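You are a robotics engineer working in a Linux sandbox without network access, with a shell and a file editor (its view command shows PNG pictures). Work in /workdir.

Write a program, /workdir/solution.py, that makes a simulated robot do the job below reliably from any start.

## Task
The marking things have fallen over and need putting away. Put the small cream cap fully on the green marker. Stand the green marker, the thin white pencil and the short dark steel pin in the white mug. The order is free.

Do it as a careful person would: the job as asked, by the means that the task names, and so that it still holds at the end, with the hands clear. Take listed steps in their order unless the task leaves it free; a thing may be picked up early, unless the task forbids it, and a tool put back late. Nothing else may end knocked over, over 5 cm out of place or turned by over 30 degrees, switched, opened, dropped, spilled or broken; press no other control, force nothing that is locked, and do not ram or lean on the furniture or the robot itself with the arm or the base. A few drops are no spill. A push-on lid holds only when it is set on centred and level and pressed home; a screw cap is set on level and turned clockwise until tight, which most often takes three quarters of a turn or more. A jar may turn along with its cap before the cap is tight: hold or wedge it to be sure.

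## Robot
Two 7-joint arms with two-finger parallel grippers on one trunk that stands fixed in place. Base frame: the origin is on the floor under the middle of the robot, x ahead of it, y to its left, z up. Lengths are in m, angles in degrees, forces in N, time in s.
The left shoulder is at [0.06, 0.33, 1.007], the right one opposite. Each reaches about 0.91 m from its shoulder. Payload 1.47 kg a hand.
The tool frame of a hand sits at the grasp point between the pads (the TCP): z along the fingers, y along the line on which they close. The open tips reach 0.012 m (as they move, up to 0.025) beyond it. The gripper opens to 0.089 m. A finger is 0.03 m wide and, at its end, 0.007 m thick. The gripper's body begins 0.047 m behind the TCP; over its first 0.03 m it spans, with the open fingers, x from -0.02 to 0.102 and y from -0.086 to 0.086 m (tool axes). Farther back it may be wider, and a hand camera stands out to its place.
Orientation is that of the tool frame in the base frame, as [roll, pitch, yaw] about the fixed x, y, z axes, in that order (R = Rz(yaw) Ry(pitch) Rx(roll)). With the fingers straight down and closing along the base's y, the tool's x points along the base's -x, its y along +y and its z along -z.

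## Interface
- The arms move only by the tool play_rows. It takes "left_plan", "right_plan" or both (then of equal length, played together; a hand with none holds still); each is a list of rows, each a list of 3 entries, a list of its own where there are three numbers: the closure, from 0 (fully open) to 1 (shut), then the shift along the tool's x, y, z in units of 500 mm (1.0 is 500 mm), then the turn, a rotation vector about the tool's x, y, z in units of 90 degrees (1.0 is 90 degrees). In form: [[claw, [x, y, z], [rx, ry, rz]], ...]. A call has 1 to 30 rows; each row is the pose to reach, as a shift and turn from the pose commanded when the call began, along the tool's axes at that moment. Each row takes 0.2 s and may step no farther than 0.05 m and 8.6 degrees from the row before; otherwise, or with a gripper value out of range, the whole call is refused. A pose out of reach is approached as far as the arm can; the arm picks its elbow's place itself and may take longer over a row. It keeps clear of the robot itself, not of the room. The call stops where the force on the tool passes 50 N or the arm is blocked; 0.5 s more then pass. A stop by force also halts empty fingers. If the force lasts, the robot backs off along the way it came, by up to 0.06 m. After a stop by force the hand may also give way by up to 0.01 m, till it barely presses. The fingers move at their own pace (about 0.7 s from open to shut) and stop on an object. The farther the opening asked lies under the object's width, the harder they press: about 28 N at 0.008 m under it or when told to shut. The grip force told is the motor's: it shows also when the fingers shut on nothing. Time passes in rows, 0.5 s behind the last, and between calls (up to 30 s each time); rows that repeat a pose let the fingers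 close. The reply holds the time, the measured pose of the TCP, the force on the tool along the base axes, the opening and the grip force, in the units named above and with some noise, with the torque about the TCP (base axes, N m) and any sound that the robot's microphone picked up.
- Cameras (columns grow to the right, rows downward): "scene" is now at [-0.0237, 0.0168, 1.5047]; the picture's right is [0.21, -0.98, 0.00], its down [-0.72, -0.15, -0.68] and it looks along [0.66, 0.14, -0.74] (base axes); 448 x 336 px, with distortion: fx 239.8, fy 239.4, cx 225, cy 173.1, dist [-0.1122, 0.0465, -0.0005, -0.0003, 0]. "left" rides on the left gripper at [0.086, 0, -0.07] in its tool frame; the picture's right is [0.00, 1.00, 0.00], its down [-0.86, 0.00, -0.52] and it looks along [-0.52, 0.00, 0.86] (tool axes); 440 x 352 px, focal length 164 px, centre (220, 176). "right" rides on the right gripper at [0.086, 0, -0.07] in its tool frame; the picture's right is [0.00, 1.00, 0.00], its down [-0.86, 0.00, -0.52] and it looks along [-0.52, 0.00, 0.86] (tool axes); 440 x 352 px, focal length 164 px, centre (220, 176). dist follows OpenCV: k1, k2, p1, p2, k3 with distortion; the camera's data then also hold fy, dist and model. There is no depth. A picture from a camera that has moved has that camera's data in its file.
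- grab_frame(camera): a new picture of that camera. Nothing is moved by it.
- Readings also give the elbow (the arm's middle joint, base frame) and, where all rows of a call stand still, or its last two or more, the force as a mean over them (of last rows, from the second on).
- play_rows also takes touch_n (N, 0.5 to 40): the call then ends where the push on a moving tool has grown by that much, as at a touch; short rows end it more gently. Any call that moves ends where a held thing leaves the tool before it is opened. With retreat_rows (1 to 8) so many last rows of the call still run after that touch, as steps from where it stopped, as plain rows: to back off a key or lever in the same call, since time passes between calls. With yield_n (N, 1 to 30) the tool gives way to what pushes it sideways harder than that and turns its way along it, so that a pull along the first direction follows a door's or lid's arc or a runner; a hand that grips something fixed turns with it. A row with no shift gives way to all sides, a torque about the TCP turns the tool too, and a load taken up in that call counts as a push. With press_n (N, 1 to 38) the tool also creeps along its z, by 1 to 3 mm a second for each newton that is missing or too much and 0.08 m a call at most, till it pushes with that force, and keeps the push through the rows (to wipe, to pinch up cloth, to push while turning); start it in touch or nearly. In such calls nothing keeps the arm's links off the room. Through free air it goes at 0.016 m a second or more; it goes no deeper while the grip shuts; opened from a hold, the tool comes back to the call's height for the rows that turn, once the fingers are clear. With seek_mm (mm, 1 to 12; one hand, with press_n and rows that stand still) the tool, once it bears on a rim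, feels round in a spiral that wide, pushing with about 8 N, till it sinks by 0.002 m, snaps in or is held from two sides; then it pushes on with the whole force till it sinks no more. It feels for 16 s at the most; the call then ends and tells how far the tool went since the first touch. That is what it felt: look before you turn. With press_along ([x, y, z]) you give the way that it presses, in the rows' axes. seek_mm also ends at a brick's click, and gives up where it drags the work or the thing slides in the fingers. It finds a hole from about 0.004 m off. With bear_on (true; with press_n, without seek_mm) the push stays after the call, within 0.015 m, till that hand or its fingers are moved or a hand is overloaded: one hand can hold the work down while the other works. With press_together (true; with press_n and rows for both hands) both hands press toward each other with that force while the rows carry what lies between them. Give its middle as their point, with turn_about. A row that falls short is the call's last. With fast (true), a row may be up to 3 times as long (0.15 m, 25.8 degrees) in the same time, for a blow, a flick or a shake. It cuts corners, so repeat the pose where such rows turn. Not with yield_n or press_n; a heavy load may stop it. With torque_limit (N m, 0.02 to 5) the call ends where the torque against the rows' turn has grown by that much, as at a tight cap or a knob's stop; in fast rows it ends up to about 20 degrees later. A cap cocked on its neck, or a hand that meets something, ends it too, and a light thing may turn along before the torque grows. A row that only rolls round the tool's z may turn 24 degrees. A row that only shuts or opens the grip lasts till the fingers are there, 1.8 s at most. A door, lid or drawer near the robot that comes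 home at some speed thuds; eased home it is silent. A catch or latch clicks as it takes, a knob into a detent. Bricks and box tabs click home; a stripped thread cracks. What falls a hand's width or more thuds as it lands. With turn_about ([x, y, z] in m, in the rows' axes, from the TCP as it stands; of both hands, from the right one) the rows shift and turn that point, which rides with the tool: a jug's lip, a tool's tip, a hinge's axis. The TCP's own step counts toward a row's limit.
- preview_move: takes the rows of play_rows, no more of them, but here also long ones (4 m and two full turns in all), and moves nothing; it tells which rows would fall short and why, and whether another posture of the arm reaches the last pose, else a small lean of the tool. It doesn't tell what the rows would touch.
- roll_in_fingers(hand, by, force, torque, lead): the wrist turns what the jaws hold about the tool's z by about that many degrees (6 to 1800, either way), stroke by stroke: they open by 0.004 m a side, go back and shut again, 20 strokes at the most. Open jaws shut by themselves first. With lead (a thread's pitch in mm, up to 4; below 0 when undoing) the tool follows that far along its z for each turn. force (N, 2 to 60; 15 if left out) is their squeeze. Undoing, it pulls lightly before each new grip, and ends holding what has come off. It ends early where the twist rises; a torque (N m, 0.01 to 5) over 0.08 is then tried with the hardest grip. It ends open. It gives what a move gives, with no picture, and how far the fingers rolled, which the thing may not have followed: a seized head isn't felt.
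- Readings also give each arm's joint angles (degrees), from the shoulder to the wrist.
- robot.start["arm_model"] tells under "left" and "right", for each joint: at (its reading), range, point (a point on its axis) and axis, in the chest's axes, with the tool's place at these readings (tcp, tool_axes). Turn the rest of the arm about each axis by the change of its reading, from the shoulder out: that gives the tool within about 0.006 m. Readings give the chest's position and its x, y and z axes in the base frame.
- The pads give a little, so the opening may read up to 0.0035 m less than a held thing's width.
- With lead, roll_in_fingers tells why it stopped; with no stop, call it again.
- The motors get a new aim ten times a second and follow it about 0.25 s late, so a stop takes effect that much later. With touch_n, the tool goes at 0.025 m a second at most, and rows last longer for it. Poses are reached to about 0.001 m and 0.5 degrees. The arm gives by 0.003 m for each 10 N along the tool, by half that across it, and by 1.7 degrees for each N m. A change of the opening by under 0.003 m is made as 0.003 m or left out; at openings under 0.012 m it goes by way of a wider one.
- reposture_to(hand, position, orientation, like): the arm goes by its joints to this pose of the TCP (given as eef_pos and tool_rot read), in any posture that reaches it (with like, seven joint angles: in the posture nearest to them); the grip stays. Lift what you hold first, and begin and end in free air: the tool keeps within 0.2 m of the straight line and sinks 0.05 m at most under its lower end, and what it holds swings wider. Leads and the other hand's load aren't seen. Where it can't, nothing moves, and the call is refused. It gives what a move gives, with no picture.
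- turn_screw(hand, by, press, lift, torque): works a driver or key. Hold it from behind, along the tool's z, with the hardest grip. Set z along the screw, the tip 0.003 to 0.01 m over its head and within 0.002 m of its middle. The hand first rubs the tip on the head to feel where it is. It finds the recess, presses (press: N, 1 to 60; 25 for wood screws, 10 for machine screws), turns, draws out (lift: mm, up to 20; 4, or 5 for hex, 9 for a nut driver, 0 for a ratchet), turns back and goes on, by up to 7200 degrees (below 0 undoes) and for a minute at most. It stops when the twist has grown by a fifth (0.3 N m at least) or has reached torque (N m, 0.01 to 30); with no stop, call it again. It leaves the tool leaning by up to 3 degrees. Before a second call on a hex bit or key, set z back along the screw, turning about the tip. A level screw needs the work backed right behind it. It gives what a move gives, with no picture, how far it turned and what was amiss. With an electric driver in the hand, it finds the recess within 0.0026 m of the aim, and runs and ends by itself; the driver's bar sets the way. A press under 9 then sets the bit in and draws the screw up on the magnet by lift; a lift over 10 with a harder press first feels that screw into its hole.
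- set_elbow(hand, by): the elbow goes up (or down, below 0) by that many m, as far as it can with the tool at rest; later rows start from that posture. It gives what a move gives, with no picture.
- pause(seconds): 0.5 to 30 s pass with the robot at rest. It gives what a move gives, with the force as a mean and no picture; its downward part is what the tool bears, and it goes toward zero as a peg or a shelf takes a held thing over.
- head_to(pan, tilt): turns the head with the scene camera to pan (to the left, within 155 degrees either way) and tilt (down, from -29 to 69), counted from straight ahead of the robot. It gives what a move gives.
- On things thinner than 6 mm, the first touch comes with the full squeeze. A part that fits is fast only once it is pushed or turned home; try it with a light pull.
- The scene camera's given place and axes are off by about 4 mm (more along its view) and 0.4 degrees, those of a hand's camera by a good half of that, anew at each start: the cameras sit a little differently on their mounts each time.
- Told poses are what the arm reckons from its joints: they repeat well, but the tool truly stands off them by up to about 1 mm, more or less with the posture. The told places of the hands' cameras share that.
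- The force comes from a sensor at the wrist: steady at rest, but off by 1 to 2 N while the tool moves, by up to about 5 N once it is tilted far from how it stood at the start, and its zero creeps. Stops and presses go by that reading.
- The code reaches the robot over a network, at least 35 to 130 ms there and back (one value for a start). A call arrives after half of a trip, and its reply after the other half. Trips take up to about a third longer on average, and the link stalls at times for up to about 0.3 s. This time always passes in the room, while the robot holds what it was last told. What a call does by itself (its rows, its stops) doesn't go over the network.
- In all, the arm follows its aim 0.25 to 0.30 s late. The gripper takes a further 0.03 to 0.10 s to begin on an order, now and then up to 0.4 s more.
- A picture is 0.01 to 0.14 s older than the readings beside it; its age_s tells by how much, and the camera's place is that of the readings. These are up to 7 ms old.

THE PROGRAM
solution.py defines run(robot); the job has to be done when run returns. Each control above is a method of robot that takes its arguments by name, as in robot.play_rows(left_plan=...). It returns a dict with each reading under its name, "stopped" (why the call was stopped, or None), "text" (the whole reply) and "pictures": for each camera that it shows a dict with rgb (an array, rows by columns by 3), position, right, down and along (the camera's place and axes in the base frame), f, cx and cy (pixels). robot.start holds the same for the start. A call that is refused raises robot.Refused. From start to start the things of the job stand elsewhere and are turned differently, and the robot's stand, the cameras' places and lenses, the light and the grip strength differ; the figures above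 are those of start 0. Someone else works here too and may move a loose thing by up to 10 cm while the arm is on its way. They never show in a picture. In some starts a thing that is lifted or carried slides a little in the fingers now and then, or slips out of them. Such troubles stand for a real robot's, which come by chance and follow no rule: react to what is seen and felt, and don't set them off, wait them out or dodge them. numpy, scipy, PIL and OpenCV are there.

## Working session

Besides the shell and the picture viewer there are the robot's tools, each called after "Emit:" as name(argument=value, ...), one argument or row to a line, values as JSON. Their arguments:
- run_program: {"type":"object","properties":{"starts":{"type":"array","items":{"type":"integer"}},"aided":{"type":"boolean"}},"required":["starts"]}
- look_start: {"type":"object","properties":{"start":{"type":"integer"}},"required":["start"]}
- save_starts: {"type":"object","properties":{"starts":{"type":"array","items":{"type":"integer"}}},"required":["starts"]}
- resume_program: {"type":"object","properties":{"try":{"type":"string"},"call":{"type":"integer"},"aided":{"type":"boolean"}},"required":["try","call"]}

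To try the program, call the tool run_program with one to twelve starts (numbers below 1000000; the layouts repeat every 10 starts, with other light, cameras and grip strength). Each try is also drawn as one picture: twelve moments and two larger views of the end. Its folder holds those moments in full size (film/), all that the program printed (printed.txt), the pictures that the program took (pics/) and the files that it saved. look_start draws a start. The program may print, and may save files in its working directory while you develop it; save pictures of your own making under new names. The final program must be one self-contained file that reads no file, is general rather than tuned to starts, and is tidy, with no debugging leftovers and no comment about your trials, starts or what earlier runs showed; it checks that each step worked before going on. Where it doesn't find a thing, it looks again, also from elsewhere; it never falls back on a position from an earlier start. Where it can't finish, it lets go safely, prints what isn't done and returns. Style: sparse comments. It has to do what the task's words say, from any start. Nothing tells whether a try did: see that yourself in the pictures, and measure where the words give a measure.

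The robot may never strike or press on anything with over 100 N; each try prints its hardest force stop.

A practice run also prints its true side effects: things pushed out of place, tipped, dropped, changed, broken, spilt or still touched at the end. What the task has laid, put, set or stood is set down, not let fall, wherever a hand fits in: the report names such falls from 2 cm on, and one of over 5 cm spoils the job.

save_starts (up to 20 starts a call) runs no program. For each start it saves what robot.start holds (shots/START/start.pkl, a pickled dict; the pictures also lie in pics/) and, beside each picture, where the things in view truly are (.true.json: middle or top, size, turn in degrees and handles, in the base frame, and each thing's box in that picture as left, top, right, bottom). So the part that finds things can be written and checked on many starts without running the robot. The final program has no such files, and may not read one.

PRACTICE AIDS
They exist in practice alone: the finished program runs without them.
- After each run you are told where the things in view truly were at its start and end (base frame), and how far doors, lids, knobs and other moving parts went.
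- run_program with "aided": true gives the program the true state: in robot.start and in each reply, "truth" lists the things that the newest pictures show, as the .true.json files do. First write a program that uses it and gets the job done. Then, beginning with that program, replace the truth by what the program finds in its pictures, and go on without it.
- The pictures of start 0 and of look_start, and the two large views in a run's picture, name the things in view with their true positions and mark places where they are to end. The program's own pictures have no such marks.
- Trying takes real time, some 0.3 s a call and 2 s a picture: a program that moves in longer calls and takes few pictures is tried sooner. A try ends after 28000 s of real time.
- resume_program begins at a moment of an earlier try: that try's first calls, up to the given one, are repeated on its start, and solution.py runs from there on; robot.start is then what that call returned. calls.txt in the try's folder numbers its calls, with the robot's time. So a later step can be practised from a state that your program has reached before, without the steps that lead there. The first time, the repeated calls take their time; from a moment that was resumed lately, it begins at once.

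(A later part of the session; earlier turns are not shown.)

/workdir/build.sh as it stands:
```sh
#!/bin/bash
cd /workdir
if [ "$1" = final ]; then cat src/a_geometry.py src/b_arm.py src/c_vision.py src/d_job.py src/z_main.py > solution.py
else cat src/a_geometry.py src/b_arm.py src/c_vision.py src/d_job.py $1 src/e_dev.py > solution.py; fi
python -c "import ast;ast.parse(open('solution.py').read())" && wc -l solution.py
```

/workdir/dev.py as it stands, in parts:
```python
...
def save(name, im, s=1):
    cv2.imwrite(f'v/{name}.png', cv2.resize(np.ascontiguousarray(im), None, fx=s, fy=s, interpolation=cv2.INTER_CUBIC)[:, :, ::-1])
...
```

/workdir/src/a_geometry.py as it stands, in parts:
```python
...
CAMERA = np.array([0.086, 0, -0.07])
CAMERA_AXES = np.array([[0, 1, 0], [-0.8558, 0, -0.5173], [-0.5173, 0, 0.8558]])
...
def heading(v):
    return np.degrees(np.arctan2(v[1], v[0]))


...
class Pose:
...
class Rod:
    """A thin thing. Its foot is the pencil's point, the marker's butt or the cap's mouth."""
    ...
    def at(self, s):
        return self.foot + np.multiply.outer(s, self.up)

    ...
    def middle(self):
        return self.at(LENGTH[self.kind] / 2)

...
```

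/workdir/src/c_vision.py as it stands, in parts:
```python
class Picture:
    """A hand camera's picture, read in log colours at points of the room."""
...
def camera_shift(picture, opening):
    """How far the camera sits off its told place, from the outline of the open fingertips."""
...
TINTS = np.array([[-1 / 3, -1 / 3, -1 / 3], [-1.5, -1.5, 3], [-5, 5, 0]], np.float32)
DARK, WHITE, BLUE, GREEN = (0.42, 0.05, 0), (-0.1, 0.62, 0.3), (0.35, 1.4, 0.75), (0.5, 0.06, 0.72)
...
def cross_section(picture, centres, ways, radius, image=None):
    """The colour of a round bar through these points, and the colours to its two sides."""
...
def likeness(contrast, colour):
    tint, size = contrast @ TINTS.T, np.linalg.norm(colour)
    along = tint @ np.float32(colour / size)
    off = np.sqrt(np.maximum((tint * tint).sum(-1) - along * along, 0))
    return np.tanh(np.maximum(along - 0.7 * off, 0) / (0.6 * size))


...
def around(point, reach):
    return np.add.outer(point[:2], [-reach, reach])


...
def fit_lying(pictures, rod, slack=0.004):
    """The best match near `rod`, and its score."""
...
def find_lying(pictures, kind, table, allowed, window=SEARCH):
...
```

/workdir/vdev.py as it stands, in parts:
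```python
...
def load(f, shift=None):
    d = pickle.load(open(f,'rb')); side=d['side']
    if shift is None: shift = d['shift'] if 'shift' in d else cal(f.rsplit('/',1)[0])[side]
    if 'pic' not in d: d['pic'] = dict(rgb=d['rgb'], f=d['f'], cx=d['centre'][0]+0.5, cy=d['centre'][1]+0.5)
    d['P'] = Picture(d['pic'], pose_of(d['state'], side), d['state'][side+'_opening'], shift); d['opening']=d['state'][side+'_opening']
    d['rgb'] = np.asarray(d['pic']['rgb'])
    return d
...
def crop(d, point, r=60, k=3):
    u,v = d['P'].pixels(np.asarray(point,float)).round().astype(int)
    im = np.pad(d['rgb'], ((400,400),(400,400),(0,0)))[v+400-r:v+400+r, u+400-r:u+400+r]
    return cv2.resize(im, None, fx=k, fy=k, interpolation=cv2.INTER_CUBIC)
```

```bash
cd /workdir; cat /tmp/f4.py; cat res.sh; ls runs | sed 's/_start.*//' | uniq -c | tr '\n' ' '
```

```text
def take_out(job, spy, arm, kind):
    rod = job.stood.pop(kind); t = spy.T[NAMES[kind]]; m = spy.T['water mug']
    job.mug = flat(m['centre']) - 0.016 * toward(m['yaw']) + job.table * Z
    L = LENGTH['marker' if kind != 'pencil' else kind]
    c = np.array(t['centre']) - job.mug
    up = unit(c - rod.foot) if t['tilt'] < 25 else unit(flat(rod.up)) * np.sin(np.radians(t['tilt'])) + Z * np.cos(np.radians(t['tilt']))
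    rod = Rod(kind, c - up * L / 2, up); opts = []
    ahead = heading(job.mug - arm.shoulder)
    for s, sw, tilt in product((HOLDS[kind][0], HOLDS[kind][0] + 0.015), (20, 30, 37, 44, 60), (90, 70)):
        arm.load = Rod(kind, np.array([-s, 0, 0.018]), X); pose = job.holding(arm, rod, aim(ahead - arm.sign * sw, tilt)); pts = pose.to_base(hand_points(0.035))
        opts.append((arm.strain(pose) + 2 * short_of(job.clearance(pts).min(), 0.008) + short_of(pts[:, 2].min() - job.table, 0.03) + 10 * (s - 0.12) + abs(sw - 37) / 200, s, pose))
    _, s, pose = cheapest(opts); arm.load = None; job.stood[kind] = rod
    arm.grip(0.035); back = pose.moved(-0.07 * pose.R[:, 2] + 0.01 * Z); job.go(arm, back); del job.stood[kind]
    arm.play(arm.line(arm.pose, pose, 0.01)); arm.grip(0)
    if not arm.holds(kind): raise Setback('missed')
    arm.load = Rod(kind, np.array([-s, 0, 0.018]), X)
    arm.slide(0.11 * rod.up, 0.01); arm.slide(0.02 * Z)
    return t['tilt'] < 25 and s == HOLDS[kind][0]

def FAULT(job, spy):
    import os, re
    n = int(re.search(r'start(\d+)', os.getcwd()).group(1)); rng = np.random.default_rng(n)
    stances = job.stances; noise = {}
    def noisy(arm, avoid):
        for c, rod, pose in stances(arm, avoid): yield c + noise.setdefault(round(heading(rod.up)), rng.random() * 0.5), rod, pose
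    job.stances = noisy
    arm = None; job.survey(); fails = 0; trial = 0
    while trial < TRIALS and fails < 10:
        try:
            if KIND == 'capped marker' and not job.capped: job.do('cap')
            if arm is None:
                if KIND in job.stood:
                    arm = job.left if job.mug[1] > -0.03 else job.right; job.make_way(job.other(arm)); take_out(job, spy, arm, KIND); job.put_down(arm)
                arm = job.pick(KIND)
            LEAN[KIND] = lean = LEANS[(trial + n) % len(LEANS)]; noise.clear(); trial += 1
            job.stand(arm); R = arm.pose.R
            first = spy.T[NAMES[KIND]]['tilt']; spy.pause(seconds=5); job.other(arm).look()
            t = spy.T[NAMES[KIND]]
            spy.say('TRIAL', KIND.split()[-1], lean, first, t['tilt'], round(abs(unit(flat(job.stood[KIND].up)) @ R[:, 1]), 2), round(heading(np.array(t['centre']) - job.mug) - spy.T['water mug']['yaw']) % 360)
            if not take_out(job, spy, arm, KIND): job.make_way(job.other(arm)); job.put_down(arm); arm = None
        except Setback as e:
            spy.say('SB', e); fails += 1; arm = None; job.stood = {}
            try: job.free_hands(); job.survey()
            except Setback: pass
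    return True
#!/bin/bash
# res.sh RUN CKFILE extra.py
(echo -n "CK = "; cat runs/$1/$2; echo; cat $3) > /tmp/extra.py; ./build.sh /tmp/extra.py
      1 002       1 003       1 004       1 005       1 006       1 007       1 008      12 009       1 010      10 011       1 012       1 013       6 014       1 015       1 016       1 017       1 018       1 019       1 020       1 021       1 022       1 023      10 024       1 025       1 026       1 027       1 028       1 029      10 030       8 031       1 032      10 033      10 034       1 035       8 036      12 037       4 038       6 039      10 040      12 041      10 042      12 043 
```

Emit:
run_program(
  starts=[2014,3022,3023,3024,3025,3026,3027,3028,3029,3030,3031,3032],
)

```text
start 2014: the program ran to its end; ended at 330 s after 204 calls; force stops 0; side effects: none; picture: runs/044_start2014/film.png
truly, at the start (base frame, m): timber marker middle [0.521, 0.159, 0.876], turned -90.0 degrees; water mug middle [0.687, -0.006, 0.91], turned -157.0 degrees; mechanical pencil middle [0.493, 0.039, 0.874], turned -90.0 degrees; steel pin middle [0.498, -0.06, 0.875], turned -90.0 degrees; marker cap middle [0.53, -0.131, 0.897], turned -90.0 degrees
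truly, at the end (base frame, m): timber marker middle [0.686, -0.028, 0.945], turned -144.0 degrees; water mug middle [0.687, -0.007, 0.91], turned -157.0 degrees; mechanical pencil middle [0.716, -0.031, 0.946], turned -147.0 degrees; steel pin middle [0.714, 0.018, 0.921], turned -46.0 degrees; pale end board middle [0.683, 0.385, 0.879], turned -128.0 degrees; marker cap middle [0.681, -0.035, 1.01], turned -154.0 degrees
the marker has moved; looking again

start 3022: the program ran to its end; ended at 998 s after 579 calls; force stops 0; side effects: none; picture: runs/044_start3022/film.png
truly, at the start (base frame, m): timber marker middle [0.521, 0.109, 0.876], turned -90.0 degrees; water mug middle [0.691, 0.088, 0.91], turned 169.0 degrees; mechanical pencil middle [0.493, -0.011, 0.874], turned -90.0 degrees; steel pin middle [0.497, -0.11, 0.875], turned -90.0 degrees; marker cap middle [0.53, -0.181, 0.897], turned -90.0 degrees
truly, at the end (base frame, m): timber marker middle [0.735, 0.101, 0.945], turned -125.0 degrees; water mug middle [0.695, 0.088, 0.91], turned 168.0 degrees; mechanical pencil middle [0.734, 0.061, 0.946], turned -140.0 degrees; steel pin middle [0.614, -0.072, 0.875], turned 0.0 degrees; pale end board middle [0.683, 0.335, 0.879], turned -128.0 degrees; marker cap middle [0.742, 0.104, 1.01], turned -171.0 degrees
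the cap slipped out of the right hand; looking again
the pin slipped out of the left hand; looking again
the pin is not where it seemed to be; looking again
the pin is not where it seemed to be; looking again
the pin is not where it seemed to be; looking again
the pin is not where it seemed to be; looking again
the pin is not where it seemed to be; looking again
the pin is not where it seemed to be; looking again
the pin is not where it seemed to be; looking again
Not done: the pin is not in the mug

start 3023: the program ran to its end; ended at 284 s after 169 calls; force stops 0; side effects: none; picture: runs/044_start3023/film.png
truly, at the start (base frame, m): timber marker middle [0.571, 0.209, 0.876], turned -90.0 degrees; water mug middle [0.723, 0.044, 0.91], turned 83.0 degrees; mechanical pencil middle [0.543, 0.089, 0.874], turned -90.0 degrees; steel pin middle [0.547, -0.01, 0.875], turned -90.0 degrees; marker cap middle [0.58, -0.081, 0.897], turned -90.0 degrees
truly, at the end (base frame, m): timber marker middle [0.712, -0.002, 0.945], turned -137.0 degrees; water mug middle [0.723, 0.042, 0.91], turned 83.0 degrees; mechanical pencil middle [0.754, 0.028, 0.947], turned -142.0 degrees; steel pin middle [0.731, 0.006, 0.921], turned 44.0 degrees; pale end board middle [0.733, 0.435, 0.879], turned -128.0 degrees

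start 3024: the program ran to its end; ended at 295 s after 187 calls; force stops 0; side effects: none; picture: runs/044_start3024/film.png
truly, at the start (base frame, m): timber marker middle [0.521, 0.159, 0.876], turned -90.0 degrees; water mug middle [0.687, -0.006, 0.91], turned -157.0 degrees; mechanical pencil middle [0.493, 0.039, 0.874], turned -90.0 degrees; steel pin middle [0.497, -0.06, 0.875], turned -90.0 degrees; marker cap middle [0.53, -0.131, 0.897], turned -90.0 degrees
truly, at the end (base frame, m): timber marker middle [0.685, -0.028, 0.945], turned -143.0 degrees; water mug middle [0.686, -0.007, 0.91], turned -157.0 degrees; mechanical pencil middle [0.716, -0.031, 0.947], turned -148.0 degrees; steel pin middle [0.711, 0.019, 0.921], turned -47.0 degrees; pale end board middle [0.683, 0.385, 0.879], turned -128.0 degrees; marker cap middle [0.68, -0.036, 1.01], turned -155.0 degrees

start 3025: the program ran to its end; ended at 279 s after 169 calls; force stops 0; side effects: none; picture: runs/044_start3025/film.png
truly, at the start (base frame, m): timber marker middle [0.471, 0.209, 0.876], turned -90.0 degrees; water mug middle [0.587, -0.067, 0.91], turned -50.0 degrees; mechanical pencil middle [0.443, 0.089, 0.874], turned -90.0 degrees; steel pin middle [0.448, -0.01, 0.875], turned -90.0 degrees; marker cap middle [0.48, -0.081, 0.897], turned -90.0 degrees
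truly, at the end (base frame, m): timber marker middle [0.607, -0.063, 0.945], turned 170.0 degrees; water mug middle [0.587, -0.068, 0.91], turned -50.0 degrees; mechanical pencil middle [0.585, -0.09, 0.946], turned -167.0 degrees; steel pin middle [0.591, -0.037, 0.921], turned 162.0 degrees; pale end board middle [0.633, 0.435, 0.879], turned -128.0 degrees; marker cap middle [0.617, -0.063, 1.009], turned -128.0 degrees

start 3026: the program ran to its end; ended at 318 s after 191 calls; force stops 0; side effects: none; picture: runs/044_start3026/film.png
truly, at the start (base frame, m): timber marker middle [0.521, 0.159, 0.876], turned -90.0 degrees; water mug middle [0.659, -0.048, 0.91], turned 91.0 degrees; mechanical pencil middle [0.493, 0.039, 0.874], turned -90.0 degrees; steel pin middle [0.497, -0.06, 0.875], turned -90.0 degrees; marker cap middle [0.53, -0.131, 0.897], turned -90.0 degrees
truly, at the end (base frame, m): timber marker middle [0.628, -0.069, 0.945], turned -140.0 degrees; water mug middle [0.657, -0.046, 0.91], turned 92.0 degrees; mechanical pencil middle [0.674, -0.031, 0.946], turned -36.0 degrees; steel pin middle [0.668, -0.081, 0.92], turned 43.0 degrees; pale end board middle [0.683, 0.385, 0.879], turned -128.0 degrees; marker cap middle [0.619, -0.071, 1.01], turned -136.0 degrees

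start 3027: the program ran to its end; ended at 414 s after 249 calls; force stops 0; side effects: none; picture: runs/044_start3027/film.png
truly, at the start (base frame, m): timber marker middle [0.571, 0.159, 0.876], turned -90.0 degrees; water mug middle [0.741, 0.015, 0.91], turned 37.0 degrees; mechanical pencil middle [0.543, 0.039, 0.874], turned -90.0 degrees; steel pin middle [0.548, -0.06, 0.875], turned -90.0 degrees; marker cap middle [0.58, -0.131, 0.897], turned -90.0 degrees
truly, at the end (base frame, m): timber marker middle [0.76, -0.003, 0.945], turned -5.0 degrees; water mug middle [0.741, 0.014, 0.91], turned 38.0 degrees; mechanical pencil middle [0.739, -0.027, 0.946], turned -144.0 degrees; steel pin middle [0.739, 0.026, 0.921], turned -41.0 degrees; pale end board middle [0.733, 0.385, 0.879], turned -128.0 degrees
the marker has moved; looking again
the pencil slipped out of the left hand; looking again

start 3028: the program ran to its end; ended at 340 s after 206 calls; force stops 0; side effects: none; picture: runs/044_start3028/film.png
truly, at the start (base frame, m): timber marker middle [0.521, 0.159, 0.876], turned -90.0 degrees; water mug middle [0.684, -0.114, 0.91], turned 117.0 degrees; mechanical pencil middle [0.493, 0.039, 0.874], turned -90.0 degrees; steel pin middle [0.497, -0.06, 0.875], turned -90.0 degrees; marker cap middle [0.53, -0.131, 0.897], turned -90.0 degrees
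truly, at the end (base frame, m): timber marker middle [0.722, -0.127, 0.945], turned -31.0 degrees; water mug middle [0.685, -0.114, 0.91], turned 117.0 degrees; mechanical pencil middle [0.691, -0.094, 0.946], turned -31.0 degrees; steel pin middle [0.709, -0.11, 0.921], turned 140.0 degrees; pale end board middle [0.683, 0.385, 0.879], turned -128.0 degrees; marker cap middle [0.731, -0.128, 1.01], turned -42.0 degrees
the pin has moved; looking again

start 3029: the program ran to its end; ended at 288 s after 183 calls; force stops 0; side effects: none; picture: runs/044_start3029/film.png
truly, at the start (base frame, m): timber marker middle [0.521, 0.109, 0.876], turned -90.0 degrees; water mug middle [0.641, -0.198, 0.91], turned -14.0 degrees; mechanical pencil middle [0.493, -0.011, 0.874], turned -90.0 degrees; steel pin middle [0.497, -0.11, 0.875], turned -90.0 degrees; marker cap middle [0.53, -0.181, 0.897], turned -90.0 degrees
truly, at the end (base frame, m): timber marker middle [0.618, -0.161, 0.945], turned -28.0 degrees; water mug middle [0.641, -0.194, 0.91], turned -15.0 degrees; mechanical pencil middle [0.651, -0.167, 0.946], turned -45.0 degrees; steel pin middle [0.633, -0.214, 0.921], turned 29.0 degrees; marker cap middle [0.615, -0.153, 1.01], turned 50.0 degrees; pale end board middle [0.683, 0.335, 0.879], turned -128.0 degrees

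start 3030: the program ran to its end; ended at 976 s after 582 calls; force stops 1, the hardest at 50 N; side effects: none; picture: runs/044_start3030/film.png
truly, at the start (base frame, m): timber marker middle [0.521, 0.159, 0.876], turned -90.0 degrees; water mug middle [0.679, -0.086, 0.91], turned -147.0 degrees; mechanical pencil middle [0.493, 0.039, 0.874], turned -90.0 degrees; steel pin middle [0.498, -0.06, 0.875], turned -90.0 degrees; marker cap middle [0.53, -0.131, 0.897], turned -90.0 degrees
truly, at the end (base frame, m): timber marker middle [0.511, 0.056, 0.876], turned -60.0 degrees; water mug middle [0.679, -0.086, 0.91], turned -148.0 degrees; mechanical pencil middle [0.683, -0.111, 0.946], turned -158.0 degrees; steel pin middle [0.704, -0.099, 0.921], turned 42.0 degrees; pale end board middle [0.683, 0.385, 0.879], turned -128.0 degrees
the cap did not go on; looking again
the right hand did not get there (stopped in row 13 (right hand): the force on the tool passed its limit at 50 N (the readings are from after the stop); the commanded pose is now the measured one); looking again
the cap did not go on; looking again
the cap slipped out of the right hand; looking again
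the cap is not where it seemed to be; looking again
the cap is not where it seemed to be; looking again
the cap is not where it seemed to be; looking again
the cap is not where it seemed to be; looking again
Not done: the cap is not on the marker
Not done: the capped marker is not in the mug

start 3031: the program ran to its end; ended at 559 s after 328 calls; force stops 0; side effects: none; picture: runs/044_start3031/film.png
truly, at the start (base frame, m): timber marker middle [0.571, 0.209, 0.876], turned -90.0 degrees; water mug middle [0.734, -0.041, 0.91], turned -142.0 degrees; mechanical pencil middle [0.543, 0.089, 0.874], turned -90.0 degrees; steel pin middle [0.548, -0.01, 0.875], turned -90.0 degrees; marker cap middle [0.58, -0.081, 0.897], turned -90.0 degrees
truly, at the end (base frame, m): timber marker middle [0.712, -0.007, 0.945], turned -140.0 degrees; water mug middle [0.715, 0.011, 0.91], turned -146.0 degrees; mechanical pencil middle [0.744, -0.01, 0.946], turned -147.0 degrees; steel pin middle [0.739, 0.041, 0.921], turned 12.0 degrees; pale end board middle [0.733, 0.435, 0.879], turned -128.0 degrees
the mug is not where it was; looking again
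the pin slipped out of the right hand; looking again
the pin slipped out of the left hand; looking again
the pin slipped out of the right hand; looking again

start 3032: the program ran to its end; ended at 323 s after 206 calls; force stops 0; side effects: none; picture: runs/044_start3032/film.png
truly, at the start (base frame, m): timber marker middle [0.521, 0.109, 0.876], turned -90.0 degrees; water mug middle [0.691, 0.088, 0.91], turned 169.0 degrees; mechanical pencil middle [0.493, -0.011, 0.874], turned -90.0 degrees; steel pin middle [0.498, -0.11, 0.875], turned -90.0 degrees; marker cap middle [0.53, -0.181, 0.897], turned -90.0 degrees
truly, at the end (base frame, m): timber marker middle [0.697, 0.056, 0.945], turned 161.0 degrees; water mug middle [0.692, 0.088, 0.91], turned 168.0 degrees; mechanical pencil middle [0.738, 0.076, 0.947], turned -139.0 degrees; steel pin middle [0.718, 0.065, 0.921], turned -165.0 degrees; pale end board middle [0.683, 0.335, 0.879], turned -128.0 degrees; marker cap middle [0.694, 0.048, 1.01], turned -147.0 degrees
the marker has moved; looking again
```

View /workdir/runs/044_start3022/film.png

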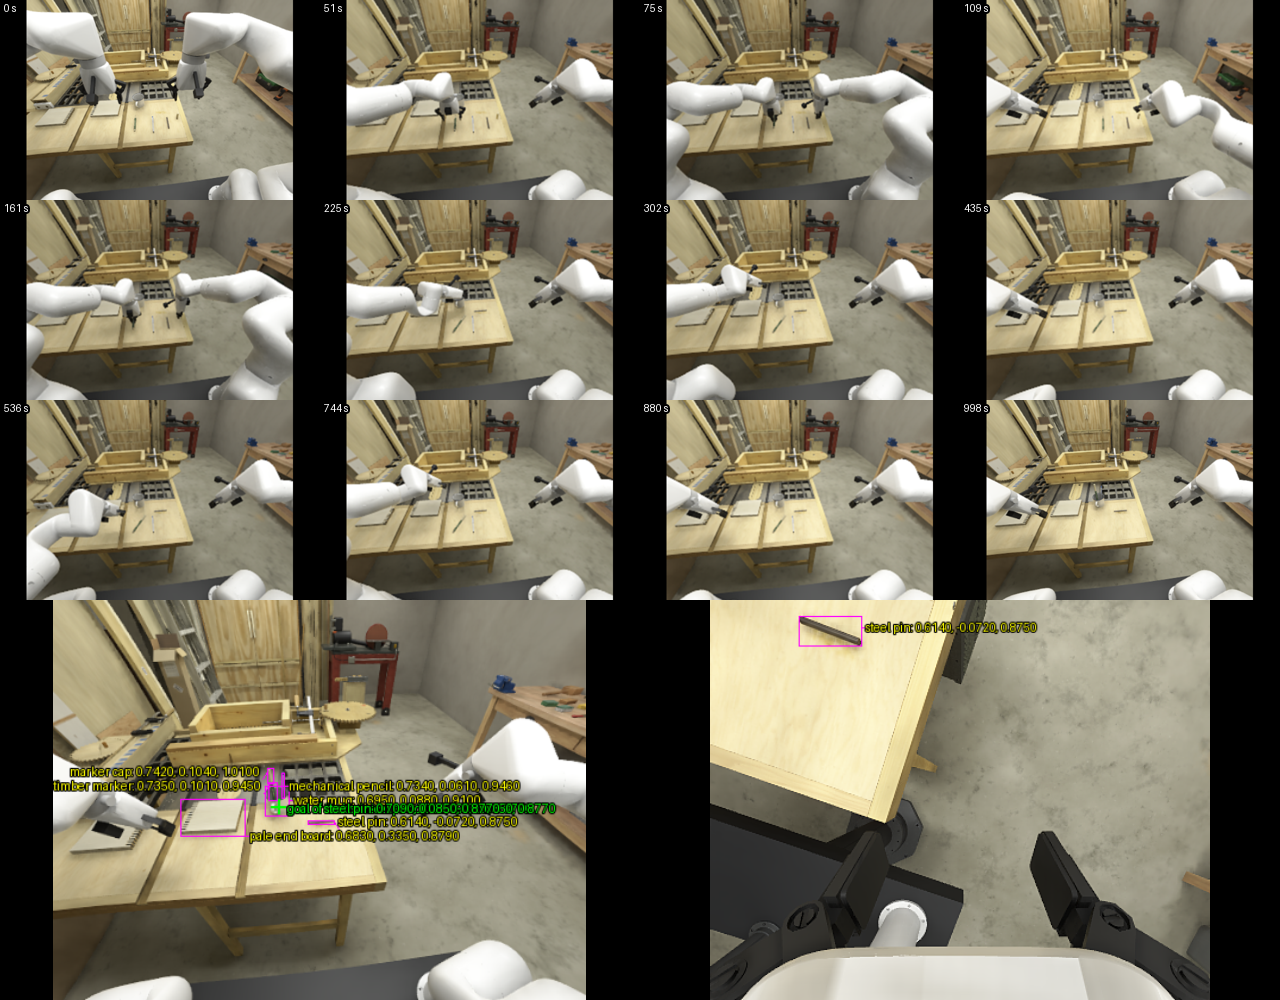

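View /workdir/runs/044_start3030/film.png

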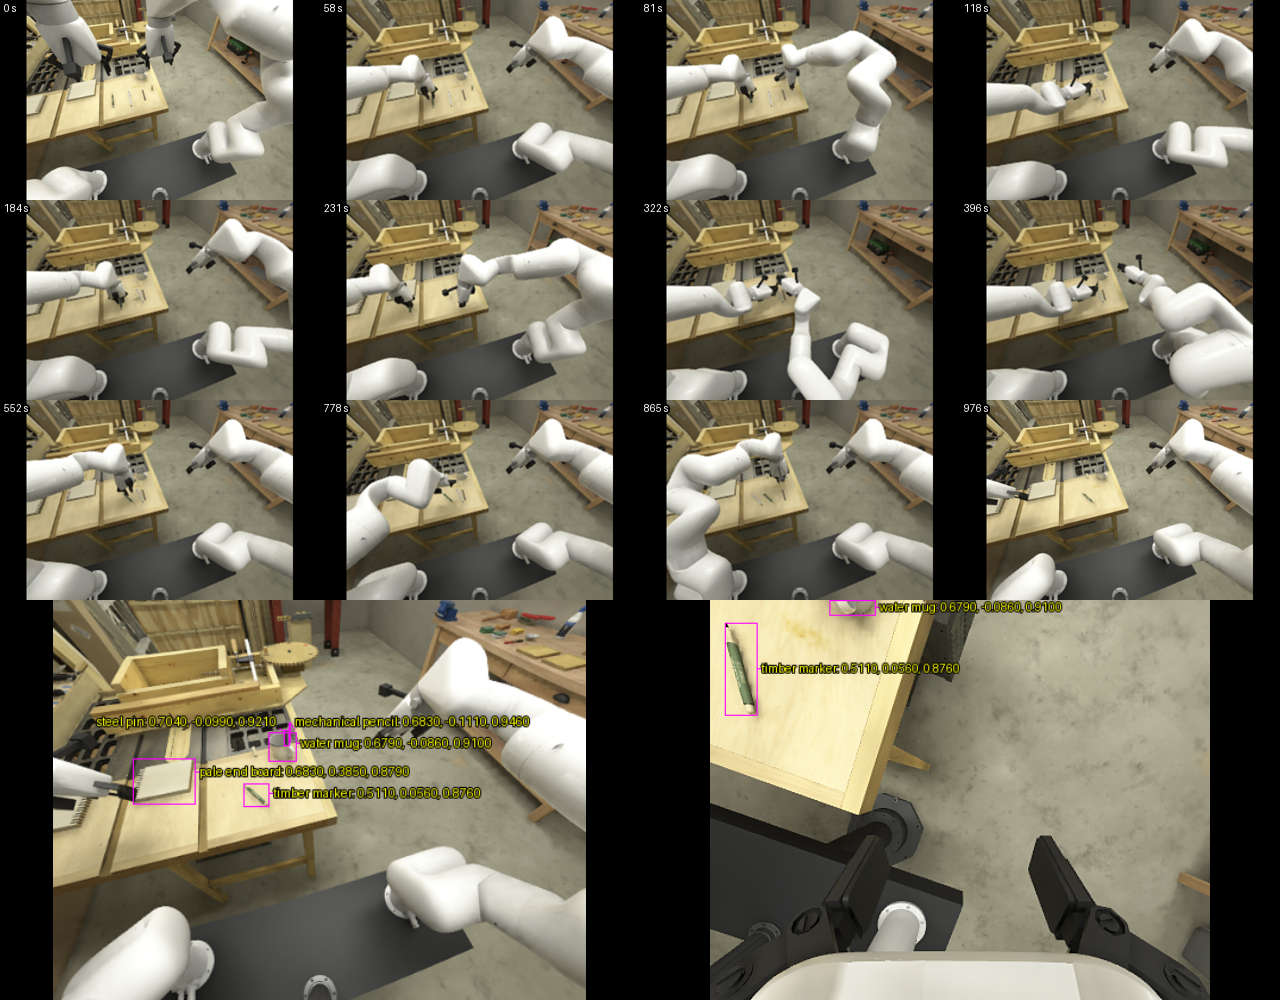

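```bash
cd /workdir; cp solution.py v1_final.py; ls runs/044_start3022/pics | grep png | tr '\n' ' '; echo; ls runs/044_start3030/pics | grep png | tr '\n' ' '; echo; awk '{printf "%s:%s:%s ", $1, $2, substr($4,1,4)}' runs/044_start3030/calls.txt | cut -c1-5000
```

```text
000_left.png 000_right.png 000_scene.png 008_left.png 010_left.png 013_left.png 017_right.png 019_right.png 021_right.png 026_left.png 031_left.png 036_left.png 041_right.png 044_right.png 047_right.png 068_left.png 071_left.png 073_left.png 077_right.png 079_right.png 081_right.png 085_left.png 089_left.png 094_left.png 100_right.png 102_right.png 105_right.png 114_left.png 116_left.png 117_right.png 119_left.png 120_right.png 149_left.png 152_left.png 157_left.png 166_left.png 168_left.png 170_left.png 174_right.png 176_right.png 178_right.png 182_left.png 185_left.png 187_left.png 189_left.png 193_right.png 195_right.png 197_right.png 201_left.png 203_left.png 205_left.png 208_left.png 210_left.png 214_right.png 216_right.png 219_left.png 221_left.png 223_left.png 227_left.png 229_left.png 232_right.png 234_right.png 237_left.png 241_left.png 243_left.png 245_left.png 248_right.png 250_right.png 252_right.png 256_left.png 258_left.png 260_left.png 263_left.png 265_left.png 268_right.png 270_right.png 274_left.png 276_left.png 278_left.png 281_left.png 283_left.png 286_right.png 288_right.png 292_left.png 295_left.png 297_left.png 299_left.png 302_right.png 305_right.png 307_right.png 310_left.png 312_left.png 315_left.png 318_left.png 320_left.png 323_right.png 325_right.png 328_left.png 330_left.png 332_left.png 336_left.png 338_left.png 341_right.png 343_right.png 346_left.png 350_left.png 352_left.png 354_left.png 357_right.png 359_right.png 361_right.png 365_left.png 367_left.png 369_left.png 372_left.png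 374_left.png 377_right.png 379_right.png 382_left.png 384_left.png 387_left.png 390_left.png 392_left.png 395_right.png 397_right.png 400_left.png 403_left.png 405_left.png 407_left.png 411_right.png 413_right.png 415_right.png 418_left.png 420_left.png 422_left.png 426_left.png 428_left.png 431_right.png 433_right.png 436_left.png 438_left.png 440_left.png 443_left.png 445_left.png 448_right.png 450_right.png 454_left.png 457_left.png 459_left.png 461_left.png 464_right.png 466_right.png 468_right.png 472_left.png 474_left.png 476_left.png 479_left.png 481_left.png 484_right.png 486_right.png 489_left.png 491_left.png 493_left.png 496_left.png 498_left.png 502_right.png 504_right.png 507_left.png 510_left.png 512_left.png 514_left.png 517_right.png 519_right.png 521_right.png 525_left.png 527_left.png 529_left.png 532_left.png 534_left.png 537_right.png 539_right.png 542_left.png 544_left.png 546_left.png 549_left.png 551_left.png 554_right.png 556_right.png 560_left.png 565_left.png 569_left.png 575_right.png 577_right.png 587_right.png 588_left.png 591_left.png 595_left.png 599_left.png 605_right.png 607_right.png 609_right.png 620_right.png 621_left.png 625_left.png 627_left.png 629_left.png 
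000_left.png 000_right.png 000_scene.png 008_left.png 010_left.png 013_left.png 016_right.png 019_right.png 021_right.png 025_left.png 031_left.png 035_left.png 041_right.png 043_right.png 048_right.png 058_left.png 062_left.png 063_right.png 087_left.png 090_left.png 092_left.png 095_right.png 098_right.png 100_right.png 104_left.png 109_left.png 114_left.png 120_right.png 122_right.png 124_right.png 128_right.png 132_right.png 142_right.png 145_right.png 147_right.png 150_right.png 155_right.png 163_left.png 165_left.png 166_right.png 168_left.png 169_right.png 191_left.png 192_right.png 215_left.png 216_right.png 238_left.png 239_right.png 242_left.png 243_right.png 253_left.png 254_right.png 257_left.png 258_right.png 263_left.png 264_right.png 267_left.png 268_right.png 271_left.png 272_right.png 293_left.png 294_right.png 297_left.png 298_right.png 301_left.png 302_right.png 304_left.png 305_right.png 349_left.png 351_left.png 353_left.png 356_right.png 359_right.png 361_right.png 365_left.png 370_left.png 374_left.png 379_right.png 391_left.png 393_left.png 395_left.png 398_right.png 401_right.png 403_right.png 406_left.png 410_left.png 414_left.png 419_right.png 431_left.png 433_left.png 435_left.png 438_right.png 440_right.png 442_right.png 446_left.png 448_left.png 451_right.png 453_right.png 456_left.png 460_left.png 464_left.png 470_right.png 481_left.png 483_left.png 485_left.png 489_right.png 491_right.png 493_right.png 496_left.png 499_left.png 504_left.png 509_right.png 520_left.png 523_left.png 525_left.png 528_right.png 530_right.png 532_right.png 535_left.png 537_left.png 541_right.png 543_right.png 546_left.png 548_left.png 551_left.png 555_left.png 564_left.png 570_left.png 574_left.png 580_right.png 582_right.png 593_right.png 594_left.png 598_left.png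 602_left.png 606_left.png 612_right.png 614_right.png 623_right.png 624_left.png 629_right.png 631_right.png 633_right.png 
1:7.5:play 2:8.8:play 3:15.5:play 4:16.8:play 5:18.6:play 6:18.8:grab 7:20.3:play 8:20.4:grab 9:21.8:play 10:21.9:grab 11:24.2:play 12:26.1:play 13:26.2:grab 14:27.9:play 15:28.1:grab 16:29.6:play 17:29.7:grab 18:32.0:play 19:53.3:play 20:53.4:grab 21:55.5:play 22:56.7:play 23:57.6:play 24:58.5:play 25:58.6:grab 26:60.3:play 27:62.2:play 28:63.1:play 29:63.2:grab 30:64.8:play 31:66.2:play 32:70.2:play 33:70.3:grab 34:72.0:play 35:72.1:grab 36:74.0:play 37:75.5:play 38:76.3:play 39:76.4:grab 40:78.9:play 41:80.6:play 42:82.1:play 43:85.8:play 44:90.3:play 45:91.4:play 46:91.5:grab 47:93.0:play 48:93.8:play 49:94.7:play 50:94.8:grab 51:95.0:grab 52:96.5:play 53:100.5:play 54:101.7:play 55:108.8:play 56:110.3:play 57:111.8:play 58:113.5:play 59:118.4:play 60:123.3:play 61:124.8:play 62:127.1:play 63:128.6:play 64:130.3:play 65:131.9:play 66:134.6:play 67:136.5:play 68:138.4:play 69:138.5:grab 70:140.0:play 71:140.1:grab 72:141.4:play 73:141.5:grab 74:143.8:play 75:145.7:play 76:145.8:grab 77:148.3:play 78:148.4:grab 79:149.8:play 80:149.9:grab 81:152.2:play 82:174.2:play 83:174.3:grab 84:176.9:play 85:178.2:play 86:179.1:play 87:180.0:play 88:180.1:grab 89:182.0:play 90:183.8:play 91:184.7:play 92:184.8:grab 93:186.4:play 94:187.8:play 95:189.7:play 96:194.0:play 97:194.1:grab 98:199.1:play 99:199.2:grab 100:201.5:play 101:201.6:grab 102:203.3:play 103:207.4:play 104:207.5:grab 105:209.4:play 106:211.4:play 107:212.2:play 108:212.3:grab 109:213.9:play 110:215.3:play 111:219.0:play 112:220.7:play 113:222.9:play 114:224.4:play 115:226.1:play 116:227.2:play 117:227.3:grab 118:231.5:play 119:231.6:grab 120:234.3:play 121:234.4:grab 122:235.9:play 123:240.4:play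 124:240.6:grab 125:242.5:play 126:244.5:play 127:245.3:play 128:245.4:grab 129:247.2:play 130:248.7:play 131:252.1:play 132:254.7:play 133:258.6:play 134:259.7:play 135:259.8:grab 136:261.4:play 137:261.6:grab 138:261.8:grab 139:262.7:play 140:262.8:grab 141:263.0:grab 142:263.9:play 143:264.8:play 144:267.9:play 145:268.7:play 146:269.6:play 147:270.5:play 148:271.3:play 149:272.2:play 150:273.1:play 151:273.9:play 152:274.8:play 153:275.7:play 154:276.6:play 155:277.4:play 156:278.3:play 157:279.2:play 158:280.1:play 159:281.3:play 160:282.7:play 161:284.3:set_ 162:284.4:grab 163:284.6:grab 164:285.5:play 165:288.6:play 166:289.4:play 167:290.3:play 168:291.2:play 169:292.1:play 170:292.9:play 171:293.8:play 172:294.7:play 173:295.5:play 174:296.4:play 175:297.3:play 176:298.1:play 177:299.0:play 178:299.9:play 179:300.8:play 180:302.7:play 181:303.6:play 182:305.1:set_ 183:306.0:play 184:306.1:grab 185:306.3:grab 186:307.2:play 187:310.3:play 188:311.1:play 189:312.0:play 190:312.9:play 191:313.8:play 192:314.6:play 193:315.5:play 194:316.4:play 195:317.2:play 196:318.1:play 197:319.0:play 198:319.9:play 199:320.7:play 200:321.6:play 201:322.5:play 202:323.8:play 203:325.1:play 204:326.7:set_ 205:327.6:play 206:327.7:grab 207:327.9:grab 208:328.8:play 209:329.7:play 210:329.8:grab 211:330.0:grab 212:330.9:play 213:331.8:play 214:334.5:play 215:335.4:play 216:336.2:play 217:337.9:play 218:338.7:play 219:340.1:set_ 220:340.3:grab 221:340.5:grab 222:341.4:play 223:342.2:play 224:342.4:grab 225:342.6:grab 226:343.6:play 227:344.6:set_ 228:345.4:play 229:346.3:play 230:346.4:grab 231:346.6:grab 232:347.5:play 233:349.0:set_ 234:349.1:grab 235:349.4:grab 236:350.2:play 237:351.1:play 238:351.2:grab 239:351.4:grab 240:352.3:play 241:354.0:play 242:354.9:play 243:355.8:play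 244:356.6:play 245:357.5:play 246:358.4:play 247:359.2:play 248:360.1:play 249:361.0:play 250:361.9:play 251:362.7:play 252:363.6:play 253:364.5:play 254:365.3:play 255:366.2:play 256:367.1:play 257:368.3:play 258:369.8:set_ 259:369.9:grab 260:370.2:grab 261:371.1:play 262:371.9:play 263:372.0:grab 264:372.2:grab 265:373.1:play 266:374.0:play 267:374.1:grab 268:374.3:grab 269:375.2:play 270:375.4:grab 271:375.6:grab 272:376.5:play 273:377.3:play 274:380.0:play 275:380.9:play 276:381.8:play 277:382.6:play 278:383.5:play 279:384.4:play 280:385.2:play 281:386.1:play 282:387.0:play 283:387.9:play 284:388.7:play 285:389.6:play 286:390.5:play 287:391.3:play 288:392.2:play 289:393.1:play 290:394.9:play 291:396.2:set_ 292:399.1:play 293:401.8:play 294:403.9:repo 295:405.2:repo 296:406.5:repo 297:407.7:repo 298:409.0:repo 299:410.3:repo 300:411.6:repo 301:413.1:repo 302:414.6:play 303:420.1:play 304:421.6:play 305:423.4:play 306:424.8:play 307:426.5:play 308:428.4:play 309:431.3:play 310:432.9:play 311:434.8:play 312:434.9:grab 313:436.4:play 314:436.6:grab 315:437.8:play 316:438.0:grab 317:440.3:play 318:442.1:play 319:442.2:grab 320:444.8:play 321:444.9:grab 322:447.0:play 323:447.1:grab 324:449.4:play 325:471.0:play 326:471.1:grab 327:473.1:play 328:474.4:play 329:475.2:play 330:476.1:play 331:476.2:grab 332:478.2:play 333:480.0:play 334:480.8:play 335:480.9:grab 336:482.5:play 337:483.9:play 338:487.6:play 339:490.9:play 340:491.1:grab 341:492.5:play 342:495.8:play 343:499.7:play 344:501.4:play 34
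```

```bash
cd /workdir; cat >> vdev.py <<'E'
import json
from PIL import Image
def fin(run, n, opening=0.089, shift=np.zeros(3)):
    f = glob.glob(f'/workdir/runs/{run}/pics/{n:03d}_[lr]*.png')[0]; j = json.load(open(f[:-4] + '.json'))
    A = np.array([j['right'], j['down'], j['along']]); R = Rotation.from_matrix((np.linalg.inv(CAMERA_AXES) @ A).T).as_matrix()
    pose = Pose(np.array(j['position']) - R @ CAMERA, R); j['rgb'] = np.array(Image.open(f).convert('RGB'))
    return dict(P=Picture(j, pose, opening, shift), rgb=j['rgb'], side=f.split('_')[-1][:-4], n=n)
def fins(run, ns, cal, opening=0.089):
    sh = {}
    for n in cal:
        d = fin(run, n); sh[d['side']] = camera_shift(d['P'], 0.089)
    return [fin(run, n, opening, sh[fin(run, n)['side']]) for n in ns]
def sheet(ds, name, cols=3, k=1):
    ims = []
    for d in ds:
        im = cv2.resize(d['rgb'], None, fx=k, fy=k, interpolation=cv2.INTER_CUBIC); cv2.putText(im, f"{d.get('n', '')} {d['side']}", (4, 14), 0, 0.5, (255, 0, 0), 1); ims.append(im)
    while len(ims) % cols: ims.append(ims[0] * 0)
    Image.fromarray(np.vstack([np.hstack(ims[i:i + cols]) for i in range(0, len(ims), cols)])).save(f'/workdir/v/{name}.png')
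E
python - <<'E'
from vdev import *
run='044_start3022'
sheet(fins(run,[166,168,170,174,176,178,182,185,237],[8,17]),'a')
run='044_start3030'
sheet(fins(run,[48,58,62,63,163,165,166,168,169,191,192,215],[8,16]),'b')
E
```

```text
(no output)
```

View /workdir/v/a.png

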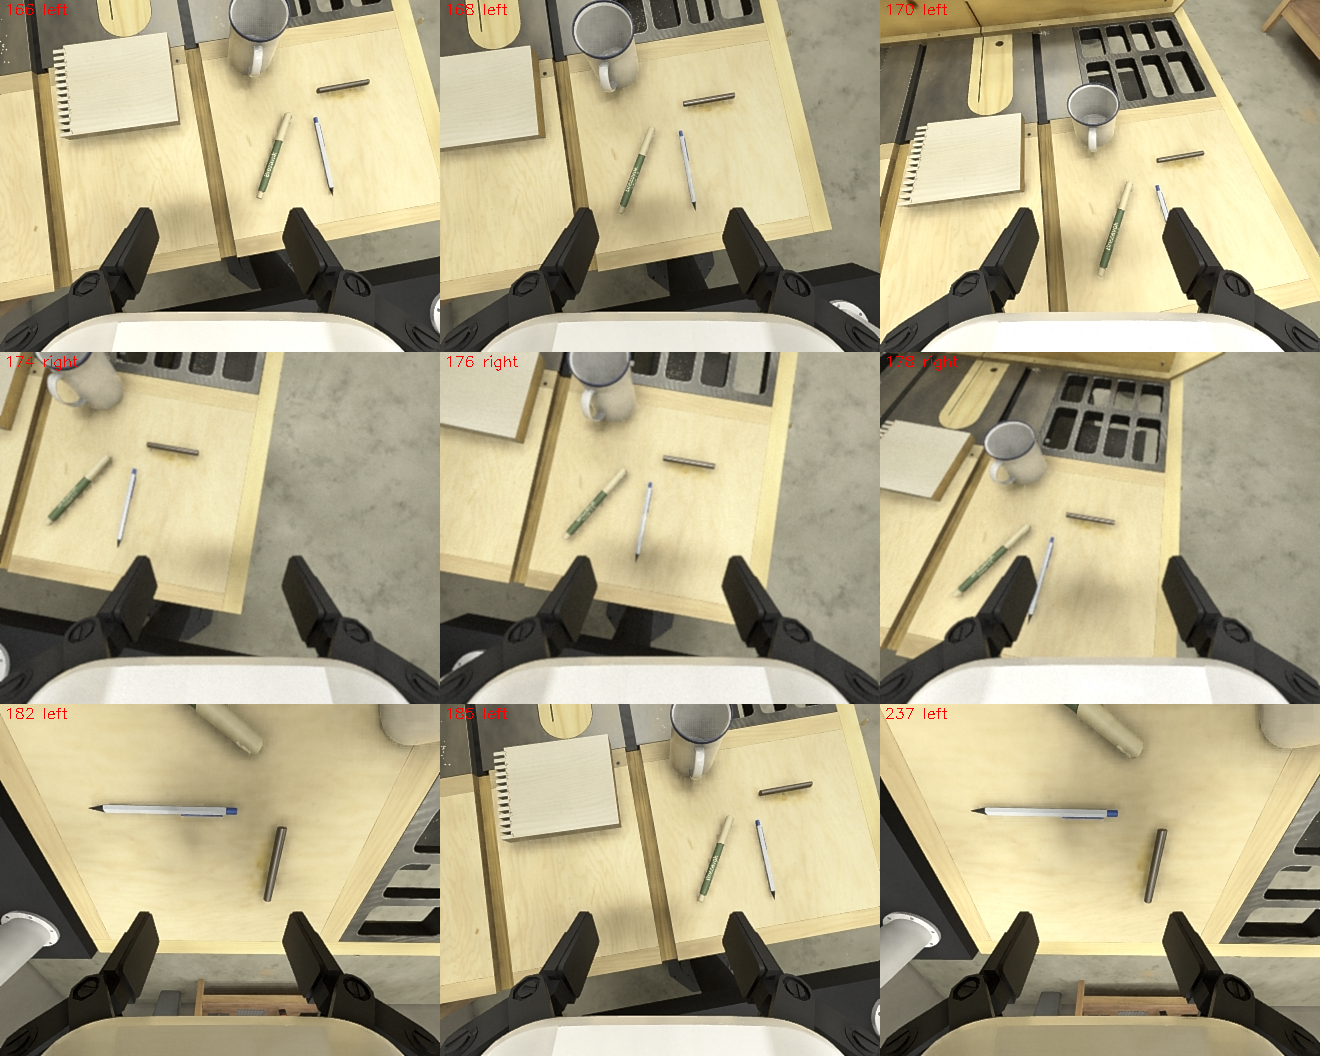

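View /workdir/v/b.png

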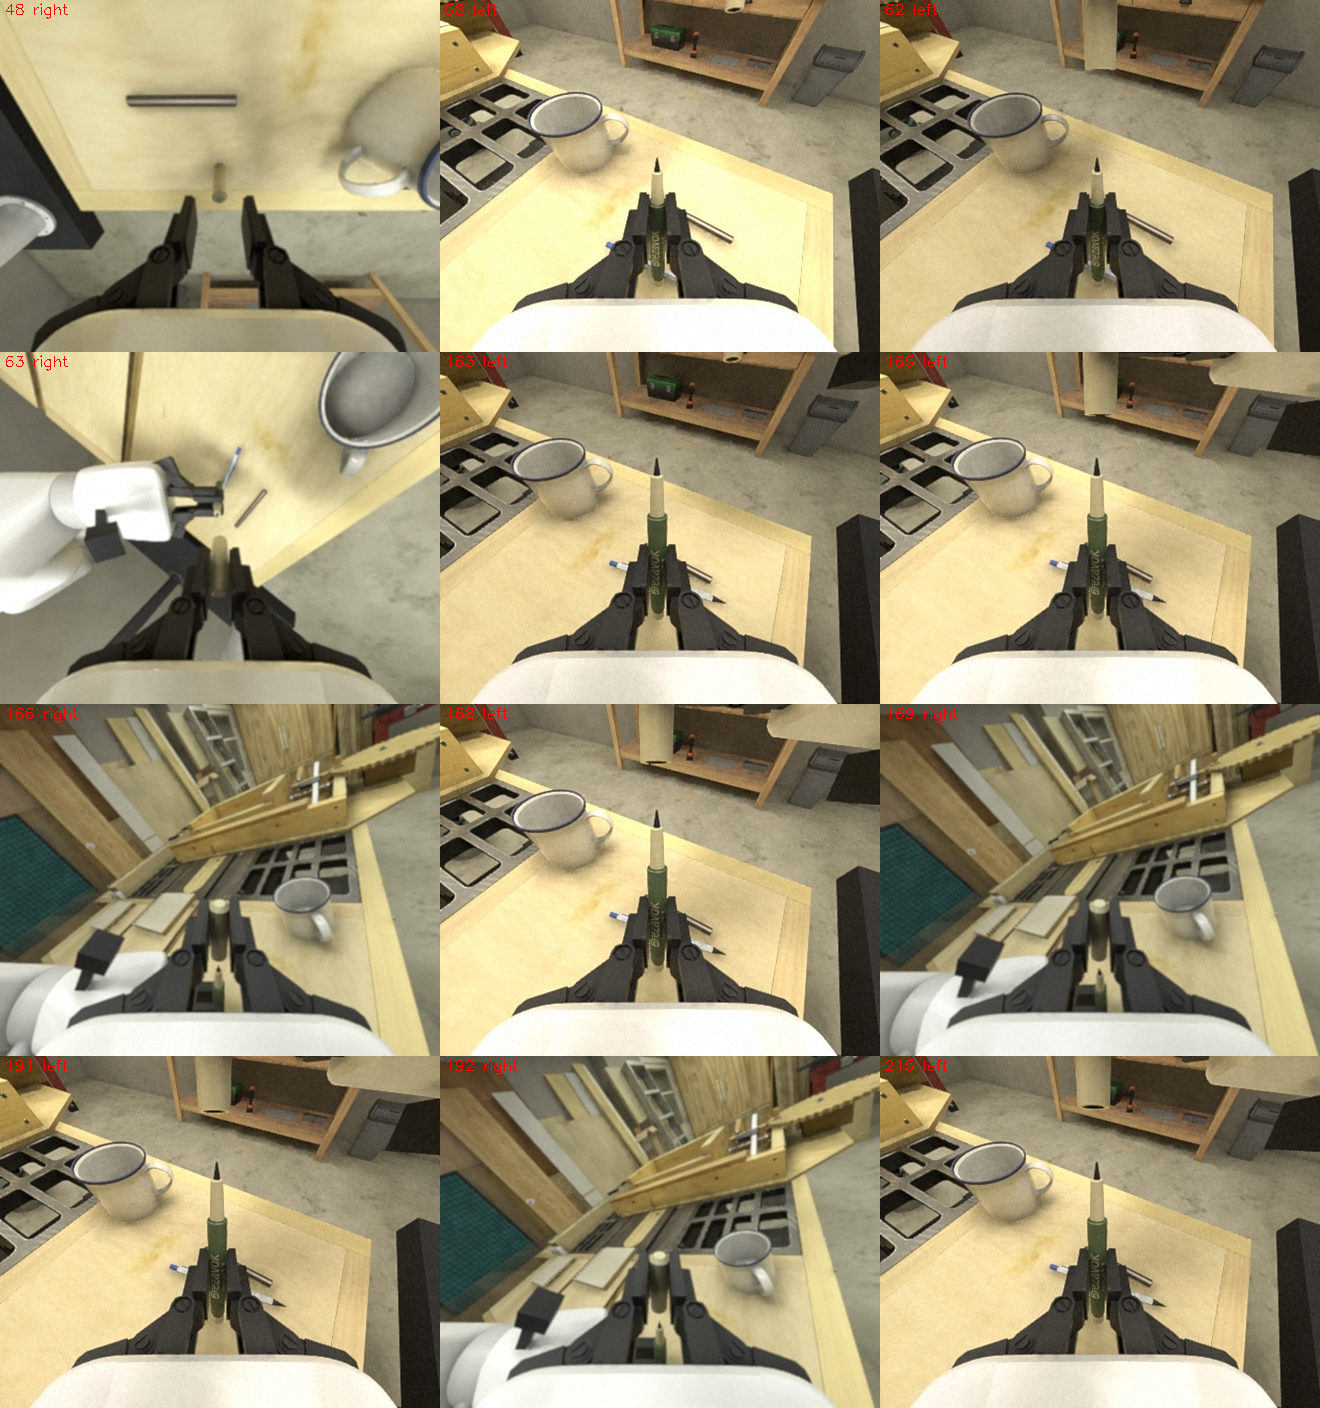

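```bash
cd /workdir; python - <<'E'
from vdev import *
run='044_start3022'
ds=fins(run,[182,237,292,346,400],[8,17])
al=lambda p: p[...,2]>0
true=Rod('pin',np.array([0.614,-0.072+0.0475,0.875]),-Y)
ims=[]
for d in ds:
    P=d['P']
    s,r=find_lying([P],'pin',0.87,al,around(true.middle,0.13))
    print(d['n'],round(s,2),r.middle.round(4),heading(r.up).round(), fit_lying([P],true)[0].round(2))
d=ds[0];P=d['P']; s,r=fit_lying([P],true)
inner,sides=cross_section(P,r.at(np.linspace(0.005,0.09,10)),r.up,0.005)
for sd in sides: print(((inner-sd)@TINTS.T).round(2).T, likeness(inner-sd,DARK).round(2))
Image.fromarray(crop(d,r.middle,50,6)).save('v/a.png')
run='044_start3030'
for a,b in ((62,63),(165,166),(168,169),(191,192),(215,216),(238,239),(253,254),(304,305)):
    L,R=fins(run,[a,b],[8,16],0.013)
    pl,pr=L['P'].pose,R['P'].pose
    print(a,'right TCP in left frame',(pl.R.T@(pr.p-pl.p)*1000).round(1), 'right x,z axis', (pl.R.T@pr.R[:,0]).round(2),(pl.R.T@pr.R[:,2]).round(2))
E
```

```text
182 0.5 [ 0.6125 -0.0715  0.875 ] 91.0 0.48
237 0.49 [ 0.6126 -0.072   0.875 ] 91.0 0.48
292 0.45 [ 0.6123 -0.0725  0.875 ] 91.0 0.44
346 0.44 [ 0.6129 -0.0725  0.875 ] 91.0 0.43
400 0.45 [ 0.7462 -0.1647  0.875 ] 96.0 0.42
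[[ 0.35  0.3   0.35  0.24  0.29  0.22  0.09  0.28  0.45  0.55]
 [ 0.2   0.36  0.41  0.63  0.48  0.46  0.64  0.48  0.12 -0.01]
 [-0.01  0.06  0.02  0.13  0.08  0.03  0.15  0.05 -0.01 -0.07]] [0.78 0.42 0.5  0.   0.12 0.   0.   0.08 0.92 0.95]
[[ 0.68  0.62  0.67  0.69  0.74  0.6   0.47  0.64  0.73  0.74]
 [-0.06 -0.06 -0.   -0.14 -0.11 -0.02  0.   -0.01  0.   -0.01]
 [-0.11 -0.09 -0.09 -0.12 -0.12 -0.11 -0.09 -0.09 -0.04 -0.11]] [0.97 0.96 0.98 0.96 0.98 0.96 0.91 0.97 0.99 0.99]
62 right TCP in left frame [144.4  -0.3  20.8] right x,z axis [-0.01 -1.   -0.  ] [-1.    0.01 -0.  ]
165 right TCP in left frame [132.9  20.3  20.4] right x,z axis [1. 0. 0.] [ 0. -1. -0.]
168 right TCP in left frame [134.4  18.5  21.5] right x,z axis [1.   0.01 0.03] [ 0.01 -1.    0.01]
191 right TCP in left frame [135.4  17.9  20.6] right x,z axis [1.   0.01 0.02] [ 0.01 -1.    0.  ]
215 right TCP in left frame [136.6  17.6  22. ] right x,z axis [1.   0.01 0.03] [ 0.01 -1.    0.  ]
238 right TCP in left frame [134.7  18.1  22.6] right x,z axis [ 1.   -0.    0.04] [-0. -1. -0.]
253 right TCP in left frame [135.3  18.   22.4] right x,z axis [1.   0.01 0.03] [ 0.01 -1.   -0.  ]
304 right TCP in left frame [141.7  17.8  24.1] right x,z axis [1.   0.   0.05] [ 0. -1. -0.]
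```

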